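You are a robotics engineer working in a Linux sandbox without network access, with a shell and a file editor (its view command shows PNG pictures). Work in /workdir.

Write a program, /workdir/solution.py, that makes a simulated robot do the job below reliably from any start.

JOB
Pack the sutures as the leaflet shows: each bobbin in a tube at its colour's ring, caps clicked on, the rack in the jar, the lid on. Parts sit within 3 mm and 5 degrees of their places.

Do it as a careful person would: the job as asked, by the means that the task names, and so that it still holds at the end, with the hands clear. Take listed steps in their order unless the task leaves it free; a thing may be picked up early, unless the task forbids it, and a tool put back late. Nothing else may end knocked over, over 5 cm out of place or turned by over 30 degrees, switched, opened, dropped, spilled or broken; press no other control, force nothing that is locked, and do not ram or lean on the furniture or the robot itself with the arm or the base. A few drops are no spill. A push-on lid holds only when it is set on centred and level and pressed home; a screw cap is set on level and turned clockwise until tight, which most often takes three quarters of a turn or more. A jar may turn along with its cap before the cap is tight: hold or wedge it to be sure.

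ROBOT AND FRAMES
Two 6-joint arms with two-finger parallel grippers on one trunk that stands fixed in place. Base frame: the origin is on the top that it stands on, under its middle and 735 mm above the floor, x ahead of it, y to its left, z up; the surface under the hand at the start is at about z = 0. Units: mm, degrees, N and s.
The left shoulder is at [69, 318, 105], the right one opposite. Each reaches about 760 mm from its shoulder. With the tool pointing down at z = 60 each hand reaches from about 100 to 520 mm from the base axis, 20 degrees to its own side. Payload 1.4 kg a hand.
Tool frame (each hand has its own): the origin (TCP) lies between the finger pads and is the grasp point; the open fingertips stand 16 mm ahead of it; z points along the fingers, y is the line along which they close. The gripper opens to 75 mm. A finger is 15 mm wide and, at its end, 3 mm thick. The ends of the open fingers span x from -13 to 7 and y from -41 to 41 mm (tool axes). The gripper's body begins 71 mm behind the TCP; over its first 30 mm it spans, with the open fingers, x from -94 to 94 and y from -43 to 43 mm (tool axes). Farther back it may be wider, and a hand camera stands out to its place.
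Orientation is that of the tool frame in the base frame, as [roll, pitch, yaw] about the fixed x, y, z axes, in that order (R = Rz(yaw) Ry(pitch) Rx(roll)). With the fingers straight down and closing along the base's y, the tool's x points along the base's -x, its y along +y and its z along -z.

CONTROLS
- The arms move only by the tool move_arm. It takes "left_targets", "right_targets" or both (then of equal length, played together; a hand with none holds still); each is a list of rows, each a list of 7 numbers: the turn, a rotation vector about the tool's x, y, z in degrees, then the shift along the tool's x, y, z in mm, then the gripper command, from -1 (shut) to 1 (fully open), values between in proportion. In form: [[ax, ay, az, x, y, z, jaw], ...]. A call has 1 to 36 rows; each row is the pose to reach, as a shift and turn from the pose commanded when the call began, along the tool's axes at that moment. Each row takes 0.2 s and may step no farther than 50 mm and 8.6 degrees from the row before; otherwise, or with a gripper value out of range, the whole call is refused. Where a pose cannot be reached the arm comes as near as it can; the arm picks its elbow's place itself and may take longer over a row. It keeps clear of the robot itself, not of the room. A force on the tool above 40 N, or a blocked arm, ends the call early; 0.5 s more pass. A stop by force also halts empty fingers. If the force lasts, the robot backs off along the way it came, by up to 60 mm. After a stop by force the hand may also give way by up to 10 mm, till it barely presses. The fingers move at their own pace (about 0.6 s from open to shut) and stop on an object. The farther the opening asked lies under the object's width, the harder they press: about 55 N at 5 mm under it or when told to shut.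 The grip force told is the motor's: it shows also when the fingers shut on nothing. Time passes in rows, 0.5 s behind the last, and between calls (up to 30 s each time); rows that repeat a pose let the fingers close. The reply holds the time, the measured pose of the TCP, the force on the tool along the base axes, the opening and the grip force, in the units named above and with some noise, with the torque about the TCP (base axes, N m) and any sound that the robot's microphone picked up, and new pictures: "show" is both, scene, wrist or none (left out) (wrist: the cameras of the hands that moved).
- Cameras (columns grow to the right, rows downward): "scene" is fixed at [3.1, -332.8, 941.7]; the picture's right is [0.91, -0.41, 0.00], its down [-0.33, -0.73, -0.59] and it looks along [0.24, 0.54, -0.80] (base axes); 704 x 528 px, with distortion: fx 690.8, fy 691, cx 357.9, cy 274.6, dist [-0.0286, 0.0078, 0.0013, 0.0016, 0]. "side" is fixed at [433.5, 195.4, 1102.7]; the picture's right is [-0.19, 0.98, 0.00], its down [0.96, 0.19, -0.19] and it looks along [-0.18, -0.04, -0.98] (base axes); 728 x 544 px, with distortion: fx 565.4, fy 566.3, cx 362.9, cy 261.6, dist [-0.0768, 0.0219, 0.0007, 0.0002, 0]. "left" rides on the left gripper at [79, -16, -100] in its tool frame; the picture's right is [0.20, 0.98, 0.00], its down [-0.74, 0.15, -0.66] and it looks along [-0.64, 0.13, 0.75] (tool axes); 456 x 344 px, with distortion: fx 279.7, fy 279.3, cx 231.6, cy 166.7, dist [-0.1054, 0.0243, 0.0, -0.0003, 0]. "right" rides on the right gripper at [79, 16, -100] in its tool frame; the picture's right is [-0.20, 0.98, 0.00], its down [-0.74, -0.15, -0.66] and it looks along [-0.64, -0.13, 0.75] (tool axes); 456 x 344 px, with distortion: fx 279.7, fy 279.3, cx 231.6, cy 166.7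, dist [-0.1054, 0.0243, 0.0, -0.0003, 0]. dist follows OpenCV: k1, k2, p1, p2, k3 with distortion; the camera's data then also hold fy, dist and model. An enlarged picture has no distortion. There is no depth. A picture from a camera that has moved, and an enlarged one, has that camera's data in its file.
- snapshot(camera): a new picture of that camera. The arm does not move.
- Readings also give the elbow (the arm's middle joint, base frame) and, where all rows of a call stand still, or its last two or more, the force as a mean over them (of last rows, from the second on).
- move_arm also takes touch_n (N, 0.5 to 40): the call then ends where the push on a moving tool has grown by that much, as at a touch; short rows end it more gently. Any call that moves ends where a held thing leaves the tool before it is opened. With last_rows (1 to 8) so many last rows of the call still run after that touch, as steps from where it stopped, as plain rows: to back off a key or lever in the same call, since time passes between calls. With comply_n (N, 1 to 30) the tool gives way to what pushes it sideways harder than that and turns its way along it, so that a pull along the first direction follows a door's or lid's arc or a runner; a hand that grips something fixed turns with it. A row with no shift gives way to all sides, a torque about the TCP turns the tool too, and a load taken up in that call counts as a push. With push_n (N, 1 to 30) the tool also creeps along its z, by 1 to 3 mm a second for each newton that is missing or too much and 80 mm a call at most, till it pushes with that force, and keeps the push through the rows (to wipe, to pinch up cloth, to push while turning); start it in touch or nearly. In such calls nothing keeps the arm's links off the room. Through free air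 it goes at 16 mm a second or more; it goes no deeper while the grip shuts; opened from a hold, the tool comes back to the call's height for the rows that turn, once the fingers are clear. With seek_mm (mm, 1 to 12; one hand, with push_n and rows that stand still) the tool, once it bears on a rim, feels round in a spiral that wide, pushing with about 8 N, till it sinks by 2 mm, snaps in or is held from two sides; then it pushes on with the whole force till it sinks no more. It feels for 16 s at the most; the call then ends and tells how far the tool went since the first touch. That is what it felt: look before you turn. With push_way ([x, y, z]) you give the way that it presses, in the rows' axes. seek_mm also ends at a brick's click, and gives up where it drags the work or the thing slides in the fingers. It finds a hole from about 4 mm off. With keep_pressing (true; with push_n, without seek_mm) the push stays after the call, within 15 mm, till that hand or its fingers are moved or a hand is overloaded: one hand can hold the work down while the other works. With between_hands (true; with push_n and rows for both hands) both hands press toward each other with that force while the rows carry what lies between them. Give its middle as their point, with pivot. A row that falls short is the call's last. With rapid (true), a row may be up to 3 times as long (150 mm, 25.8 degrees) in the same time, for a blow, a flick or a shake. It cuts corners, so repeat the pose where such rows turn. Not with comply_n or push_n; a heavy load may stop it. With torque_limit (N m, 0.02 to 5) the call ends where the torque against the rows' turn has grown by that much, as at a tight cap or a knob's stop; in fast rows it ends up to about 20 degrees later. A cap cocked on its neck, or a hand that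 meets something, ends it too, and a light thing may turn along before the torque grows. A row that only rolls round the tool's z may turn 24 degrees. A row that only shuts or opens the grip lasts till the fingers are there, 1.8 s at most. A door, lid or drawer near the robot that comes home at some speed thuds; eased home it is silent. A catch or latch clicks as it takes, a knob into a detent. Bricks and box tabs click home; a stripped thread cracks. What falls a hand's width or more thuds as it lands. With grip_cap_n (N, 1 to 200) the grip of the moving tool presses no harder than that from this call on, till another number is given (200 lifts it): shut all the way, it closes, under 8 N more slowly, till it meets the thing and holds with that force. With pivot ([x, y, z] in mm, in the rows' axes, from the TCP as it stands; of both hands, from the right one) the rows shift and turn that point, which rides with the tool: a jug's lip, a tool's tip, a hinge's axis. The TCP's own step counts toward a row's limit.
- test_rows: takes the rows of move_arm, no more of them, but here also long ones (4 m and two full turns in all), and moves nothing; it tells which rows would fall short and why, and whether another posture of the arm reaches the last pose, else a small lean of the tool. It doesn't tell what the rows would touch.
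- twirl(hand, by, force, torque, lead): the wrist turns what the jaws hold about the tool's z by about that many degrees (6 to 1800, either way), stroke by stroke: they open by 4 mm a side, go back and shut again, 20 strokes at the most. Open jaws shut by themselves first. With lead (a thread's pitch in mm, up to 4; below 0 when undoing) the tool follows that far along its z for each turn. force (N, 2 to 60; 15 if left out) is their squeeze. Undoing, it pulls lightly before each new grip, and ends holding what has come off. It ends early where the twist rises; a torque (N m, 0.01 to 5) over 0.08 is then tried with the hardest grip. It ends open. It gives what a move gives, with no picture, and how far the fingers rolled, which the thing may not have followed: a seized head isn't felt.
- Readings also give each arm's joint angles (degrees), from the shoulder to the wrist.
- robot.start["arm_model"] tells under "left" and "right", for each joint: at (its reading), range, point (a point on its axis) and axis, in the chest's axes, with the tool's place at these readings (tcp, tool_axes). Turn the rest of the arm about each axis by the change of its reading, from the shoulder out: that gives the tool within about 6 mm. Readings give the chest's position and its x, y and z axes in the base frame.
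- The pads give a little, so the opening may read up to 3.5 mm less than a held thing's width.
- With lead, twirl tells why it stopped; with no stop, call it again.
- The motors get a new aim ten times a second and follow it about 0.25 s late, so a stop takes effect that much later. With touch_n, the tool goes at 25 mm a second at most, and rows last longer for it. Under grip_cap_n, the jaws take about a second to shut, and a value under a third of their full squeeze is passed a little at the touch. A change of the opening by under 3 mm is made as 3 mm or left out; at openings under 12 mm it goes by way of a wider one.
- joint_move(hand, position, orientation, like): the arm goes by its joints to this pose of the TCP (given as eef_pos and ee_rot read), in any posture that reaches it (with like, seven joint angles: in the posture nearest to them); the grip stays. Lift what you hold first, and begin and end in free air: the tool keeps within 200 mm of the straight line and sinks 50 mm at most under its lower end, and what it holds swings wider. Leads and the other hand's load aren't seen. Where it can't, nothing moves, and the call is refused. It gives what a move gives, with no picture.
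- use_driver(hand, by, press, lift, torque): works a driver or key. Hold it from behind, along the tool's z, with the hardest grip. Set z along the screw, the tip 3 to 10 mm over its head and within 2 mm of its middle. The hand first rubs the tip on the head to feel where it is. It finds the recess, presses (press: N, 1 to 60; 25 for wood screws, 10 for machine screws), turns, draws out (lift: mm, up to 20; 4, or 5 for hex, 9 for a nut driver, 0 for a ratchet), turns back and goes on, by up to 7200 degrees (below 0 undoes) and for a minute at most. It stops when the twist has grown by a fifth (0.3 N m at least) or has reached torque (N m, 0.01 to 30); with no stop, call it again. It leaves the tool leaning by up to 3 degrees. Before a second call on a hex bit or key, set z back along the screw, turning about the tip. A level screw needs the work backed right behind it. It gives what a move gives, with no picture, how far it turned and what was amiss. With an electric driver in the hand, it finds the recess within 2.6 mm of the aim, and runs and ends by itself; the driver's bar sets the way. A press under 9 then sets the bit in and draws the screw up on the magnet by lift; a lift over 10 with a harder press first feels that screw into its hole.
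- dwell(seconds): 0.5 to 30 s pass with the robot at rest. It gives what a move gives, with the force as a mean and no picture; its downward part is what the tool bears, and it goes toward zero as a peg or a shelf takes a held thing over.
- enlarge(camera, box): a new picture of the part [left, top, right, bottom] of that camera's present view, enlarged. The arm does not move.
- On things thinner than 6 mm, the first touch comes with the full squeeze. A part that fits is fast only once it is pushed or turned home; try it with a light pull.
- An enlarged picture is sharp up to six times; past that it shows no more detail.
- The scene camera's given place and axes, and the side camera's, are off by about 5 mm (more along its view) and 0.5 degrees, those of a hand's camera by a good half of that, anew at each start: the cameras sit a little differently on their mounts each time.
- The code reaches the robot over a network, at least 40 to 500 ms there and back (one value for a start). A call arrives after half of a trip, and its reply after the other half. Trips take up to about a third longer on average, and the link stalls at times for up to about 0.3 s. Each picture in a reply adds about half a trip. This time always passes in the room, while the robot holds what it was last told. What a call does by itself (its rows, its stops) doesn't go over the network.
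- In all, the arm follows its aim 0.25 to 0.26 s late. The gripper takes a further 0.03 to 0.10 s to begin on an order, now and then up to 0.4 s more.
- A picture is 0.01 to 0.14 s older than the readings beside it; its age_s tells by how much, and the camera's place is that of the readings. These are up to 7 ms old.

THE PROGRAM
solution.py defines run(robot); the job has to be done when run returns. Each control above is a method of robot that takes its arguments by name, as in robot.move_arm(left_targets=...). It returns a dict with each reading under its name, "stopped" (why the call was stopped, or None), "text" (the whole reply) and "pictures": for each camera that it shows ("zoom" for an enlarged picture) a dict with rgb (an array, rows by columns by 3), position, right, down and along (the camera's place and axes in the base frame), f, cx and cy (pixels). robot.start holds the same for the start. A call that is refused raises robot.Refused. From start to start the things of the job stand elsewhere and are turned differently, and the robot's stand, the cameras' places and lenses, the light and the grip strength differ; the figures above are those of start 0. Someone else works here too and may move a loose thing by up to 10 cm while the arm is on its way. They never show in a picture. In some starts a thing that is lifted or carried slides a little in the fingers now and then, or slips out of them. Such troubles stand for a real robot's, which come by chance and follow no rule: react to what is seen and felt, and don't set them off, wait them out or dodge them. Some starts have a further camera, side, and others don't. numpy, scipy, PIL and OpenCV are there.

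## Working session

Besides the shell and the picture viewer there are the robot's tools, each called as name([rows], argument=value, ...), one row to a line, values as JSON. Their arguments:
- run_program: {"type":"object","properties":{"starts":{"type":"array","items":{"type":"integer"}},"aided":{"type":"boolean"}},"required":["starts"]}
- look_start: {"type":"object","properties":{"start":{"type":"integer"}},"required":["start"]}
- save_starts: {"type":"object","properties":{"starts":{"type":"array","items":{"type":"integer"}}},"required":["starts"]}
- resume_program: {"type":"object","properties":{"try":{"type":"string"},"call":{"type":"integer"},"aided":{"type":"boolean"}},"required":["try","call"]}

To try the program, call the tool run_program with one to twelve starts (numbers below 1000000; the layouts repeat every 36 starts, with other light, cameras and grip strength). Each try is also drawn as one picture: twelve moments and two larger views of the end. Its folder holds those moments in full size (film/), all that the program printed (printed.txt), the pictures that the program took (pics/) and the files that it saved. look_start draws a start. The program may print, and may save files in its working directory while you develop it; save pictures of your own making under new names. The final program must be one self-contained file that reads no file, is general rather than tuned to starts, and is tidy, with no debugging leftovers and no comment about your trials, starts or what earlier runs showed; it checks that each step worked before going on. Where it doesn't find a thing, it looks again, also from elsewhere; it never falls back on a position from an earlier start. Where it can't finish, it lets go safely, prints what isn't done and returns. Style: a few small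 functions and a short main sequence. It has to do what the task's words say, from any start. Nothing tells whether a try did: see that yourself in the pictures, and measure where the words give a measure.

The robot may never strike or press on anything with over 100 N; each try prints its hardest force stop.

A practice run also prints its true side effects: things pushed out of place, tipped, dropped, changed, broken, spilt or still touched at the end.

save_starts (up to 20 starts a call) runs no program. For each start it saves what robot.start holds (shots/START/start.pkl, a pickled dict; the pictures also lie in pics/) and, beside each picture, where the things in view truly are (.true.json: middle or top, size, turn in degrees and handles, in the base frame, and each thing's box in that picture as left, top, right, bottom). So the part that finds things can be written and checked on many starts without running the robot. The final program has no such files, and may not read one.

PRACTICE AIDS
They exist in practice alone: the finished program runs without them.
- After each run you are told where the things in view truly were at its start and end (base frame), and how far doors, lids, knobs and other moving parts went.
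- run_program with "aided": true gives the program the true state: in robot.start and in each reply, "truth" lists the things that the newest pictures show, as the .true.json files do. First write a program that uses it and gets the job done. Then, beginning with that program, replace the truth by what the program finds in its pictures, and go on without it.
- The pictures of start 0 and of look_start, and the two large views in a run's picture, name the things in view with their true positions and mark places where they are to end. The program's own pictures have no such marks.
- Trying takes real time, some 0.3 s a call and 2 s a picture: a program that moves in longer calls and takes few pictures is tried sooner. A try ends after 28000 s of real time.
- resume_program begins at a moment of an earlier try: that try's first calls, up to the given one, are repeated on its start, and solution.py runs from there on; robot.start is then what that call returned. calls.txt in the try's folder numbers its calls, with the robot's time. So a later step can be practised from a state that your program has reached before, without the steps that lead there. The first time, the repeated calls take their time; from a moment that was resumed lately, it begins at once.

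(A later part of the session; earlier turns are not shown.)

run_program(starts=[2,6,13,24], aided=true)

```text
start 2: the program ran to its end; ended at 173 s after 128 calls; force stops 0; side effects: none; picture: runs/008_start2/film.png
truly, at the start (base frame, mm): tube rack middle [280.0, 105.0, 59.0], turned -29.0 degrees; suture tube middle [357.0, 437.0, 41.0], turned 3.0 degrees; suture bobbin middle [231.0, 313.0, 35.0], turned -17.0 degrees; suture tube middle [360.0, 397.0, 41.0], turned 3.0 degrees; suture bobbin middle [267.0, 428.0, 35.0], turned -17.0 degrees; suture tube middle [362.0, 357.0, 41.0], turned 3.0 degrees; suture bobbin middle [207.0, 237.0, 35.0], turned -17.0 degrees; suture tube middle [364.0, 317.0, 41.0], turned 3.0 degrees; suture bobbin middle [255.0, 389.0, 35.0], turned -17.0 degrees; suture tube middle [367.0, 277.0, 41.0], turned 3.0 degrees; suture bobbin middle [219.0, 275.0, 35.0], turned -17.0 degrees; suture tube middle [369.0, 237.0, 41.0], turned 3.0 degrees; suture bobbin middle [243.0, 351.0, 35.0], turned -17.0 degrees; soaking jar middle [461.0, -184.0, 67.0], turned -137.0 degrees; steel lid middle [438.0, -28.0, 19.0], turned -1.0 degrees; tube cap middle [260.0, -33.0, 12.0], turned 5.0 degrees
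truly, at the end (base frame, mm): tube rack middle [280.0, 105.0, 59.0], turned -29.0 degrees; suture tube middle [357.0, 437.0, 41.0], turned 3.0 degrees; suture bobbin middle [231.0, 313.0, 35.0], turned -17.0 degrees; suture tube middle [360.0, 397.0, 41.0], turned 3.0 degrees; suture bobbin middle [267.0, 428.0, 35.0], turned -17.0 degrees; suture tube middle [362.0, 357.0, 41.0], turned 3.0 degrees; suture bobbin middle [207.0, 237.0, 35.0], turned -17.0 degrees; suture tube middle [364.0, 317.0, 41.0], turned 3.0 degrees; suture bobbin middle [255.0, 389.0, 35.0], turned -17.0 degrees; suture tube middle [367.0, 277.0, 41.0], turned 3.0 degrees; suture bobbin middle [219.0, 275.0, 35.0], turned -17.0 degrees; suture tube middle [369.0, 237.0, 41.0], turned 3.0 degrees; suture bobbin middle [243.0, 351.0, 35.0], turned -17.0 degrees; soaking jar middle [461.0, -184.0, 67.0], turned -137.0 degrees; steel lid middle [438.0, -28.0, 19.0], turned -1.0 degrees; tube cap middle [260.0, -33.0, 12.0], turned 5.0 degrees

start 6: the program ran to its end; ended at 157 s after 128 calls; force stops 0; side effects: none; picture: runs/008_start6/film.png
truly, at the start (base frame, mm): tube rack middle [286.0, 120.0, 59.0], turned 163.0 degrees; suture tube middle [441.0, 420.0, 41.0], turned 3.0 degrees; suture bobbin middle [239.0, 342.0, 35.0], turned 10.0 degrees; suture tube middle [443.0, 381.0, 41.0], turned 3.0 degrees; suture bobbin middle [218.0, 460.0, 35.0], turned 10.0 degrees; suture tube middle [445.0, 341.0, 41.0], turned 3.0 degrees; suture bobbin middle [252.0, 263.0, 35.0], turned 10.0 degrees; suture tube middle [448.0, 301.0, 41.0], turned 3.0 degrees; suture bobbin middle [225.0, 421.0, 35.0], turned 10.0 degrees; suture tube middle [450.0, 261.0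, 41.0], turned 3.0 degrees; suture bobbin middle [246.0, 302.0, 35.0], turned 10.0 degrees; suture tube middle [452.0, 221.0, 41.0], turned 3.0 degrees; suture bobbin middle [232.0, 381.0, 35.0], turned 10.0 degrees; soaking jar middle [530.0, -242.0, 67.0], turned -63.0 degrees; steel lid middle [439.0, -4.0, 19.0], turned 1.0 degrees; tube cap middle [264.0, -44.0, 12.0], turned -7.0 degrees
truly, at the end (base frame, mm): tube rack middle [286.0, 120.0, 59.0], turned 163.0 degrees; suture tube middle [441.0, 420.0, 41.0], turned 3.0 degrees; suture bobbin middle [239.0, 342.0, 35.0], turned 10.0 degrees; suture tube middle [443.0, 381.0, 41.0], turned 3.0 degrees; suture bobbin middle [218.0, 460.0, 35.0], turned 10.0 degrees; suture tube middle [445.0, 341.0, 41.0], turned 3.0 degrees; suture bobbin middle [252.0, 263.0, 35.0], turned 10.0 degrees; suture tube middle [448.0, 301.0, 41.0], turned 3.0 degrees; suture bobbin middle [225.0, 421.0, 35.0], turned 10.0 degrees; suture tube middle [450.0, 261.0, 41.0], turned 3.0 degrees; suture bobbin middle [246.0, 302.0, 35.0], turned 10.0 degrees; suture tube middle [452.0, 221.0, 41.0], turned 3.0 degrees; suture bobbin middle [232.0, 381.0, 35.0], turned 10.0 degrees; soaking jar middle [530.0, -242.0, 67.0], turned -63.0 degrees; steel lid middle [439.0, -4.0, 19.0], turned 1.0 degrees; tube cap middle [264.0, -44.0, 12.0], turned -7.0 degrees

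start 13: the program ran to its end; ended at 138 s after 128 calls; force stops 0; side effects: none; picture: runs/008_start13/film.png
truly, at the start (base frame, mm): tube rack middle [311.0, 179.0, 59.0], turned 130.0 degrees; suture tube middle [466.0, 427.0, 41.0], turned -2.0 degrees; suture bobbin middle [223.0, 384.0, 35.0], turned 10.0 degrees; suture tube middle [465.0, 387.0, 41.0], turned -2.0 degrees; suture bobbin middle [202.0, 502.0, 35.0], turned 10.0 degrees; suture tube middle [463.0, 347.0, 41.0], turned -2.0 degrees; suture bobbin middle [236.0, 305.0, 35.0], turned 10.0 degrees; suture tube middle [462.0, 307.0, 41.0], turned -2.0 degrees; suture bobbin middle [209.0, 463.0, 35.0], turned 10.0 degrees; suture tube middle [460.0, 267.0, 41.0], turned -2.0 degrees; suture bobbin middle [229.0, 345.0, 35.0], turned 10.0 degrees; suture tube middle [459.0, 227.0, 41.0], turned -2.0 degrees; suture bobbin middle [216.0, 424.0, 35.0], turned 10.0 degrees; soaking jar middle [439.0, -144.0, 67.0], turned 149.0 degrees; steel lid middle [415.0, 27.0, 19.0], turned -3.0 degrees; tube cap middle [181.0, 39.0, 12.0], turned -7.0 degrees
truly, at the end (base frame, mm): tube rack middle [311.0, 179.0, 59.0], turned 130.0 degrees; suture tube middle [466.0, 427.0, 41.0], turned -2.0 degrees; suture bobbin middle [223.0, 384.0, 35.0], turned 10.0 degrees; suture tube middle [465.0, 387.0, 41.0], turned -2.0 degrees; suture bobbin middle [202.0, 502.0, 35.0], turned 10.0 degrees; suture tube middle [463.0, 347.0, 41.0], turned -2.0 degrees; suture bobbin middle [236.0, 305.0, 35.0], turned 10.0 degrees; suture tube middle [462.0, 307.0, 41.0], turned -2.0 degrees; suture bobbin middle [209.0, 463.0, 35.0], turned 10.0 degrees; suture tube middle [460.0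, 267.0, 41.0], turned -2.0 degrees; suture bobbin middle [229.0, 345.0, 35.0], turned 10.0 degrees; suture tube middle [459.0, 227.0, 41.0], turned -2.0 degrees; suture bobbin middle [216.0, 424.0, 35.0], turned 10.0 degrees; soaking jar middle [439.0, -144.0, 67.0], turned 149.0 degrees; steel lid middle [415.0, 27.0, 19.0], turned -3.0 degrees; tube cap middle [181.0, 39.0, 12.0], turned -7.0 degrees

start 24: the program ran to its end; ended at 140 s after 128 calls; force stops 0; side effects: none; picture: runs/008_start24/film.png
truly, at the start (base frame, mm): tube rack middle [356.0, -237.0, 59.0], turned -45.0 degrees; suture tube middle [229.0, 90.0, 41.0], turned 27.0 degrees; suture bobbin middle [161.0, -194.0, 35.0], turned 29.0 degrees; suture tube middle [247.0, 55.0, 41.0], turned 27.0 degrees; suture bobbin middle [103.0, -89.0, 35.0], turned 29.0 degrees; suture tube middle [265.0, 19.0, 41.0], turned 27.0 degrees; suture bobbin middle [200.0, -264.0, 35.0], turned 29.0 degrees; suture tube middle [283.0, -17.0, 41.0], turned 27.0 degrees; suture bobbin middle [122.0, -124.0, 35.0], turned 29.0 degrees; suture tube middle [301.0, -53.0, 41.0], turned 27.0 degrees; suture bobbin middle [180.0, -229.0, 35.0], turned 29.0 degrees; suture tube middle [319.0, -88.0, 41.0], turned 27.0 degrees; suture bobbin middle [141.0, -159.0, 35.0], turned 29.0 degrees; soaking jar middle [583.0, -330.0, 67.0], turned 28.0 degrees; steel lid middle [466.0, -120.0, 19.0], turned 137.0 degrees; tube cap middle [362.0, -422.0, 12.0], turned 65.0 degrees
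truly, at the end (base frame, mm): tube rack middle [356.0, -237.0, 59.0], turned -45.0 degrees; suture tube middle [229.0, 90.0, 41.0], turned 27.0 degrees; suture bobbin middle [161.0, -194.0, 35.0], turned 29.0 degrees; suture tube middle [247.0, 55.0, 41.0], turned 27.0 degrees; suture bobbin middle [103.0, -89.0, 35.0], turned 29.0 degrees; suture tube middle [265.0, 19.0, 41.0], turned 27.0 degrees; suture bobbin middle [200.0, -264.0, 35.0], turned 29.0 degrees; suture tube middle [283.0, -17.0, 41.0], turned 27.0 degrees; suture bobbin middle [122.0, -124.0, 35.0], turned 29.0 degrees; suture tube middle [301.0, -53.0, 41.0], turned 27.0 degrees; suture bobbin middle [180.0, -229.0, 35.0], turned 29.0 degrees; suture tube middle [319.0, -88.0, 41.0], turned 27.0 degrees; suture bobbin middle [141.0, -159.0, 35.0], turned 29.0 degrees; soaking jar middle [583.0, -330.0, 67.0], turned 28.0 degrees; steel lid middle [466.0, -120.0, 19.0], turned 137.0 degrees; tube cap middle [362.0, -422.0, 12.0], turned 65.0 degrees
```

```bash
cd /workdir; ls; ls dev runs; cat dev/kin.py; cat dev/fitlib.py
```

```text
dev
pics
runs
shots
solution.py
start0
view
dev:
exp_lib.py
fitlib.py
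g1.py
g2.pkl
g2.py
g3.py
g4.py
g5.py
kin.py
kin0.py
kin_part.py
mont.py

runs:
003_start0
004_start0
005_start0
005_start1
005_start2
005_start7
006_start1
008_start13
008_start2
008_start24
008_start6
import numpy as np
from scipy.spatial.transform import Rotation as Rot
def rot(v): return Rot.from_rotvec(v).as_matrix()
def Rx(a): return rot([np.radians(a),0,0])
def Ry(a): return rot([0,np.radians(a),0])
def Rz(a): return rot([0,0,np.radians(a)])
BASE={'left':np.array([60,300,105.]),'right':np.array([60,-300,105.])}
def canon_q(hand,q):
    q=np.array(q,float)[[0,1,3,4,5,6]]
    if hand=='left': return q*[-1,1,1,1,-1,-1]+[0,0,0,0,90,0]
    return q-[0,0,0,0,90,0]
def fk(hand,q):
    R=Rz(q[0]);p=BASE[hand]+R@[20,0,0]
    R=R@Ry(q[1]);p=p+R@[0,0,264]
    R=R@Ry(q[2]);p=p+R@[-60,0,245]
    R=R@Ry(q[3]);p=p+R@[0,0,74]
    R=R@Rx(q[4])@Rz(q[5]);p=p+R@[44,0,166.3]
    return p,R
LO=np.array([-148,-88,2,-88,-88,-118]);HI=np.array([148,118,175,88,88,118])
def ik(hand,p,R):
    w=p-R@[44,0,166.3]-BASE[hand]
    q0=np.degrees(np.arctan2(w[1],w[0]))
    M=Rz(-q0)@R
    pit,q4,q5=Rot.from_matrix(M).as_euler('YXZ',degrees=True)
    if pit<-60: pit+=360
    r=np.hypot(w[0],w[1])-20-74*np.sin(np.radians(pit));z=w[2]-74*np.cos(np.radians(pit))
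    a,b=264,np.hypot(60,245);d=np.hypot(r,z)
    c=(d*d-a*a-b*b)/(2*a*b)
    if abs(c)>1: return None
    e=np.arccos(c);q1=np.degrees(np.arctan2(r,z)-np.arctan2(b*np.sin(e),a+b*np.cos(e)))
    q2=np.degrees(e+np.arctan2(60,245))
    return np.array([q0,q1,q2,pit-q1-q2,q4,q5])
def margin(q): return -1 if q is None else min((q-LO).min(),(HI-q).min(),q[2]-25)
def tool(az,tilt): return Rz(az)@Ry(180-tilt)
if __name__=='__main__':
    import sys; sys.path.insert(0,'/workdir/dev')
    from mont import load
    for i in (0,14):
      s=load(i)
      for h in BASE:
        q=canon_q(h,s[h+'_joint angles']);p,R=fk(h,q);print(p.round(1),s[h+'_eef_pos'],Rot.from_matrix(R).as_euler('xyz',degrees=True).round(1),s[h+'_ee_rot'],(ik(h,p,R)-q).round(2))
    for t in (0,10,20,30,40,50,60,70):
        o=[]
        for z in (12,70,110,150,190,250,280):
            rs=[r for r in range(20,800,5) if margin(ik('right',BASE['right']*[1,1,0]+[r,0,z],tool(0,t)))>1]
            o.append(f'z{z}:{min(rs)}-{max(rs)}' if rs else f'z{z}:none')
        print(t,' '.join(o))
import numpy as np, cv2, pickle, json
from scipy.spatial.transform import Rotation as Rot
from scipy.ndimage import map_coordinates
def rot(v): return Rot.from_rotvec(v).as_matrix()
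def rv(R): return Rot.from_matrix(R).as_rotvec()
def axes(c): return np.array([c['right'],c['down'],c['along']])
def proj(c,P):
    q=(np.asarray(P,float)-c['position'])@axes(c).T
    u=q[...,:2]/q[...,2:]
    if 'dist' in c:
        k=c['dist'];r2=(u*u).sum(-1,keepdims=True);x,y=u[...,:1],u[...,1:]
        u=u*(1+k[0]*r2+k[1]*r2*r2)+np.concatenate([2*k[2]*x*y+k[3]*(r2+2*x*x),k[2]*(r2+2*y*y)+2*k[3]*x*y],-1)
    return u*[c['f'],c.get('fy',c['f'])]+[c['cx'],c['cy']]
def circle(c,r,n=40,a0=0,a1=360):
    a=np.radians(np.linspace(a0,a1,n,endpoint=False)+(a1-a0)/n/2)
    P=np.c_[np.cos(a),np.sin(a),0*a];T=np.c_[-np.sin(a),np.cos(a),0*a]
    return np.stack([c+r*P,T],1)
def sides(c,r,z0,z1,eye,n=10):
    v=(np.asarray(eye)-c)[:2];d=np.linalg.norm(v);a=np.arctan2(v[1],v[0]);b=np.arccos(r/d)
    o=[]
    for s in (1,-1):
        z=np.linspace(z0,z1,n);P=np.c_[np.full(n,c[0]+r*np.cos(a+s*b)),np.full(n,c[1]+r*np.sin(a+s*b)),z]
        o.append(np.stack([P,np.tile([0,0,s],(n,1))],1))
    return np.concatenate(o)
def place(M,p,R): 
    o=M@R.T;o[:,0]+=p;return o
def profile(img,u,n,reach,off=0.):
    s=np.arange(-reach-1,reach+1.01,.5)
    t=np.c_[-n[:,1],n[:,0]]
    v=0
    for k in (-1.5,0,1.5):
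        xy=(u[:,None]+k*t[:,None]+s[None,:,None]*n[:,None]-off).astype(np.float32)
        v=v+cv2.remap(img,xy[...,0],xy[...,1],cv2.INTER_LINEAR,borderMode=cv2.BORDER_REPLICATE)
    g=np.linalg.norm(v[:,4:]-v[:,:-4],axis=-1)/3
    return s[2:-2],g
def fit(pics,model,x0,sig,reaches=(12,8,5,3,2,2),off=0.,floor=8):
    x=np.array(x0,float);x0=x.copy();sig=np.array(sig,float)
    imgs=[cv2.GaussianBlur(p['rgb'].astype(np.float32),(0,0),.7) for p in pics]
    for reach in reaches:
        A=[];b=[];w=[];info=[]
        for k,(pic,img) in enumerate(zip(pics,imgs)):
            M=model(x,pic,k);u=proj(pic,M[:,0]);t=proj(pic,M[:,0]+.1*M[:,1])-u;t/=np.linalg.norm(t,axis=1,keepdims=True);n=np.c_[t[:,1],-t[:,0]]
            s,g=profile(img,u,n,reach,off)
            i=np.clip((g*np.exp(-.5*(s/reach)**2)).argmax(1),1,len(s)-2);r=np.arange(len(i))
            for _ in range(2): i=np.clip(i+(g[r,i+1]>g[r,i])-(g[r,i-1]>g[r,i]).astype(int),1,len(s)-2)
            l,m,h=g[r,i-1],g[r,i],g[r,i+1];d=s[i]+.25*np.clip((h-l)/np.maximum(2*m-l-h,1e-6),-1,1)
            H,W=img.shape[:2];ok=(m>floor)&(m>=l)&(m>=h)&(u>2).all(1)&(u<[W-3,H-3]).all(1)
            J=np.stack([((proj(pic,model(x+1e-3*np.eye(len(x))[j]*min(sig[j],1),pic,k)[:,0])-u)*n).sum(1)/(1e-3*min(sig[j],1)) for j in range(len(x))],1)
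            A.append(J);b.append(d);w.append(ok*1.);info.append((u,n,d,ok))
        A=np.concatenate(A);b=np.concatenate(b);w0=np.concatenate(w);dx=0*x
        for c in np.geomspace(reach,max(reach/4,.5),6):
            e=b-A@dx;w=w0/(1+(e/c)**2)**2
            N=(A.T*w)@A/.25+np.diag(1/sig**2)
            dx=np.linalg.solve(N,(A.T*w)@b/.25+(x0-x)/sig**2)
        x=x+dx
    e=b-A@dx;inl=(w0>0)&(abs(e)<1)
    return x,dict(rms=np.sqrt((e[inl]**2).mean()) if inl.any() else 9,frac=inl.mean(),sd=np.sqrt(np.diag(np.linalg.inv(N))),info=info,e=e,inl=inl)
def draw(pic,M,scale=2,col=(255,0,255),im=None,off=0.):
    if im is None: im=cv2.resize(pic['rgb'][...,::-1],None,fx=scale,fy=scale,interpolation=cv2.INTER_CUBIC)
    for u in proj(pic,M[:,0] if M.ndim==3 else M):
        if abs(u).max()<5000: cv2.circle(im,tuple(np.round(((u-off+.5)*scale-.5)*8).astype(int)),8,col,-1,cv2.LINE_AA,3)
    return im
def loadpic(path):
    c=json.load(open(path[:-4]+'.json'));c={k:np.array(v) if isinstance(v,list) else v for k,v in c.items()};c['rgb']=cv2.imread(path)[...,::-1].copy();return c
def ray(c,u):
    d=np.r_[(np.array(u,float)-[c['cx'],c['cy']])/c['f'],1]@axes(c);return d/np.linalg.norm(d)
def onplane(c,u,z):
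    d=ray(c,u);return c['position']+d*(z-c['position'][2])/d[2]
def shift_search(pic,M,span,blur=2.,step=2):
    img=cv2.GaussianBlur(pic['rgb'].astype(np.float32),(0,0),blur)
    gx,gy=cv2.Sobel(img,-1,1,0)/8,cv2.Sobel(img,-1,0,1)/8
    u=proj(pic,M[:,0]);t=proj(pic,M[:,0]+.1*M[:,1])-u;a=np.arctan2(-t[:,0],t[:,1])
    b=np.round(a/np.pi*8).astype(int)%8;S=0
    for k in range(8):
        g=np.minimum(np.linalg.norm(gx*np.cos(k*np.pi/8)+gy*np.sin(k*np.pi/8),axis=2),15)
        g=np.pad(g-.5*np.minimum(np.sqrt((gx*gx+gy*gy).sum(2)),15),span+300)
        for x,y in np.clip(np.round(u[b==k]).astype(int),-290,[img.shape[1]+290,img.shape[0]+290])+300:
            S=S+g[y:y+2*span+1:step,x:x+2*span+1:step]
    i=np.unravel_index(S.argmax(),S.shape)
    return np.array(i[::-1])*step-span,S.max()/len(u)
```

```bash
cd /workdir; cat dev/exp_lib.py; cat dev/g2.py; cat dev/g3.py; tail -60 solution.py
```

```text
import numpy as np, pickle
from scipy.spatial.transform import Rotation as Rot
def rot(v): return Rot.from_rotvec(v).as_matrix()
def rv(R): return Rot.from_matrix(R).as_rotvec()
def Rx(a): return rot([np.radians(a),0,0])
def Ry(a): return rot([0,np.radians(a),0])
def Rz(a): return rot([0,0,np.radians(a)])
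def tool(az,tilt): return Rz(az)@Ry(180-tilt)
LOG=[]
def strip(r):
    o={k:v for k,v in r.items() if k!='pictures'}
    o['pictures']={c:dict(p) for c,p in r.get('pictures',{}).items()}
    return o
class Arm:
    def __init__(s,robot,hand):
        s.robot=robot;s.hand=hand;s.read(robot.start);s.pc=s.p.copy();s.Rc=s.R.copy();s.jaw=1.
    def read(s,r):
        s.r=r;s.p=np.array(r[s.hand+'_eef_pos']);s.R=Rot.from_euler('xyz',r[s.hand+'_ee_rot'],degrees=True).as_matrix()
    def go(s,p=None,R=None,jaw=None,step=25,hold=0,tag='',**kw):
        p=s.pc if p is None else np.array(p,float);R=s.Rc if R is None else R
        if jaw is not None: s.jaw=jaw
        d=s.Rc.T@(p-s.pc);w=np.degrees(rv(s.Rc.T@R))
        n=int(max(1,np.ceil(np.linalg.norm(d)/step),np.ceil(np.linalg.norm(w)/7)))
        rows=[[*(w*k/n),*(d*k/n),s.jaw] for k in list(range(1,n+1))+[n]*hold]
        r=s.robot.move_arm(**{s.hand+'_targets':[[float(x) for x in q] for q in rows]},**kw)
        s.pc=p;s.Rc=R;s.read(r)
        LOG.append(dict(kind='move',tag=tag,hand=s.hand,pc=p,Rc=R,r=strip(r)))
        print(tag,s.hand,'t',r['clock'],'cmd',p.round(1),'err',(s.p-p).round(1),np.degrees(rv(s.R@R.T)).round(1),'F',r[s.hand+'_force'],'open',r[s.hand+'_opening'],r['stopped'] or '')
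        return r
def zoom(robot,cam,box,tag=''):
    r=robot.enlarge(camera=cam,box=[float(x) for x in box]);LOG.append(dict(kind='zoom',tag=tag,cam=cam,box=box,r=strip(r)));return r['pictures']['zoom']
def snap(robot,cam,tag=''):
    r=robot.snapshot(camera=cam);LOG.append(dict(kind='snap',tag=tag,cam=cam,r=strip(r)));return r['pictures'][cam]
def proj(c,P):
    q=(np.atleast_2d(P)-c['position'])@np.array([c['right'],c['down'],c['along']]).T
    u=q[:,:2]/q[:,2:]
    if 'dist' in c:
        r2=(u*u).sum(1,keepdims=True);u=u*(1+c['dist'][0]*r2+c['dist'][1]*r2*r2)
    return u*c['f']+[c['cx'],c['cy']]
def boxof(c,P,rad):
    u=proj(c,P)[0];h=rad*c['f']/np.linalg.norm(P-c['position']);H,W=c['rgb'].shape[:2]
    return [max(0,u[0]-h),max(0,u[1]-h),min(W,u[0]+h),min(H,u[1]+h)]
def save(): pickle.dump(LOG,open('log.pkl','wb'))
import sys; sys.path.insert(0,'/workdir/dev')
from fitlib import *; from mont import mont,load
from kin import canon_q,Rz
np.set_printoptions(precision=2,suppress=True,linewidth=170)
TR={0:(222,218,-71),1:(374,206,83),2:(280,105,-29),7:(259,161,-153)}
def rack(R0=31.2,ro=14.4,ri=10.3):
    return np.concatenate([circle(np.array([R0*np.cos(k*np.pi/3),R0*np.sin(k*np.pi/3),0]),r,24) for k in range(6) for r in (ro,ri)])
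if __name__=='__main__':
  out={}
  for st in TR:
    L=[e for e in pickle.load(open(f'/workdir/runs/005_start{st}/log.pkl','rb'))]
    c0=np.array([*TR[st][:2],45.]);R0=Rz(TR[st][2]+30);res=[]
    for mv,e in zip(L[1::2],L[2::2]):
        p=e['r']['pictures']['zoom']
        d,s=shift_search(p,place(rack(),c0,R0),90)
        dist=np.linalg.norm(c0-p['position']);c1=p['position']+ray(p,proj(p,c0)+d)*dist
        m=lambda x,pic,k:place(rack(),x[:3],rot(x[3:6])@R0)
        x,i=fit([p],m,[*c1,0,0,0],[20]*3+[.1]*3,reaches=(6,5,4,4,3,2,2))
        m2=lambda x,pic,k:place(rack(31.2,x[6],x[7]),x[:3],rot(x[3:6])@R0)
        y,j=fit([p],m2,[*x,14.4,10.3],[20]*3+[.1]*3+[1,1],reaches=(2,2,2))
        if st==1: print(e['tag'],y[:3]-c0,np.degrees(y[3:6]),y[6:],'%.2f %.2f'%(j['rms'],j['frac']),j['sd'][:3],np.degrees(j['sd'][3:6]))
        res.append((mv,p,y,j['frac']))
    out[st]=res
  pickle.dump(out,open('/workdir/dev/g2.pkl','wb'))
import sys; sys.path.insert(0,'/workdir/dev')
from fitlib import *; from kin import *
from g2 import TR
from scipy.optimize import least_squares
np.set_printoptions(precision=2,suppress=True,linewidth=170)
out=pickle.load(open('/workdir/dev/g2.pkl','rb'))
for st,res in out.items():
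    c0=np.array([*TR[st][:2],45.])
    print('start',st)
    D=[]
    for mv,p,y,f in res:
        if f<.6: continue
        q=canon_q('left',mv['r']['left_joint angles']);pr=np.array(mv['r']['left_eef_pos']);Rr=Rot.from_euler('xyz',mv['r']['left_ee_rot'],degrees=True).as_matrix()
        # rack in tool frame
        D.append((q,pr,Rr,Rr.T@(y[:3]-pr),Rr.T@rot(y[3:6]),y,mv['tag']))
    def resid(x,show=False):
        o=[]
        for q,pr,Rr,t,Q,y,tag in D:
            p0,R0=fk('left',q);p1,R1=fk('left',q+np.r_[0,x[:5]]);Rt=R1@R0.T@Rr;pt=pr+p1-p0
            e=pt+Rt@(t+x[5:8])-x[8:11];w=np.degrees(rv(Rt@rot(np.radians(x[12:15]))@Q@Rz(-x[11])))
            o+=[*e,*(w*4)]
            if show and st in(0,2): print(tag,q.round(0),'raw',y[:3]-c0,np.degrees(y[3:6]),'res',e,w)
        return np.r_[o,x[5:8]/6,x[12:15]/.6]
    s=least_squares(resid,np.r_[np.zeros(8),c0,0,0,0,0]);resid(s.x,True)
    r=s.fun[:-6].reshape(-1,6)
    print('off',s.x[:5],'cam',s.x[5:8],s.x[12:15],'rack',s.x[8:11]-c0,s.x[11],'rms',r.std(0)/[1,1,1,4,4,4],len(D))
    R=Rz(q[0]);p=BASE[hand]+R@[20,0,0]
    R=R@Ry(q[1]);p=p+R@[0,0,264]
    R=R@Ry(q[2]);p=p+R@[-60,0,245]
    R=R@Ry(q[3]);p=p+R@[0,0,74]
    R=R@Rx(q[4])@Rz(q[5]);p=p+R@[44,0,166.3]
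    return p,R
LO=np.array([-148,-88,2,-88,-88,-118]);HI=np.array([148,118,175,88,88,118])
def ik(hand,p,R):
    w=p-R@[44,0,166.3]-BASE[hand]
    q0=np.degrees(np.arctan2(w[1],w[0]))
    M=Rz(-q0)@R
    pit,q4,q5=Rot.from_matrix(M).as_euler('YXZ',degrees=True)
    if pit<-60: pit+=360
    r=np.hypot(w[0],w[1])-20-74*np.sin(np.radians(pit));z=w[2]-74*np.cos(np.radians(pit))
    a,b=264,np.hypot(60,245);d=np.hypot(r,z)
    c=(d*d-a*a-b*b)/(2*a*b)
    if abs(c)>1: return None
    e=np.arccos(c);q1=np.degrees(np.arctan2(r,z)-np.arctan2(b*np.sin(e),a+b*np.cos(e)))
    q2=np.degrees(e+np.arctan2(60,245))
    return np.array([q0,q1,q2,pit-q1-q2,q4,q5])
def margin(q): return -1 if q is None else min((q-LO).min(),(HI-q).min(),q[2]-25)
def tool(az,tilt): return Rz(az)@Ry(180-tilt)
import builtins
OUT=open('out.txt','w')
def print(*a): builtins.print(*a,file=OUT,flush=True)
def truth(robot,name):
    return [np.array(t['centre']) for t in robot.start['truth'] if t['name']==name]
def run(robot):
    S=robot.start['pictures'];rng=np.random.default_rng(1)
    rack=truth(robot,'tube rack')[0]*[1,1,0]+[0,0,45]
    def campose(h,p,R):
        c=S[h];R0=Rot.from_euler('xyz',robot.start[h+'_ee_rot'],degrees=True).as_matrix();M=R@R0.T
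        return dict(c,position=p+M@(c['position']-robot.start[h+'_eef_pos']),right=M@c['right'],down=M@c['down'],along=M@c['along'])
    arms={h:Arm(robot,h) for h in ('left','right')}
    def park(h):
        a=arms[h];sg=1 if h=='left' else -1
        a.pc,a.Rc=a.p,a.R
        az=np.degrees(np.arctan2(a.p[1]-300*sg,a.p[0]-60))
        a.go(a.p*[1,1,0]+[0,0,max(170,a.p[2])],tool(az,25));a.go([260,420*sg,200],tool(30*sg,30))
    for h in arms: park(h)
    for h,a in arms.items():
        n=0
        for _ in range(200000):
            if n>=30: break
            b=BASE[h];p=np.array([rng.uniform(120,430),rng.uniform(-450,450),rng.uniform(175,300)])
            if abs(p[1]-b[1])>480 or np.hypot(*(p-b)[:2])<220 or p[0]<200 and abs(p[1])<200: continue
            if abs(p[1]+b[1])<200: continue
            az0=np.degrees(np.arctan2(*(p-b)[1::-1]))
            R=tool(az0+rng.uniform(-75,75),rng.uniform(5,50))@Rz(rng.uniform(-15,15))
            if margin(ik(h,p,R))<4: continue
            c=campose(h,p,R);d=rack-c['position']
            if d@c['along']<150 or -d[2]/np.linalg.norm(d)<.4 or np.hypot(*(c['position']-b)[:2])<150: continue
            u=proj(c,rack)[0];m=62*280/np.linalg.norm(d)
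            if abs(d@c['right'])>d@c['along'] or not(m<u[0]<456-m and m<u[1]<150): continue
            if any(margin(ik(h,a.p+(p-a.p)*t,a.R@rot(t*rv(a.R.T@R))))<1 or np.hypot(*(a.p+(p-a.p)*t-b)[:2])<215 for t in np.linspace(.1,1,10)): continue
            a.pc,a.Rc=a.p,a.R
            a.go(p,R,tag='rack',step=35);n+=1
            zoom(robot,h,boxof(campose(h,a.p,a.R),rack,85),'rack')
        park(h)
    save()
```

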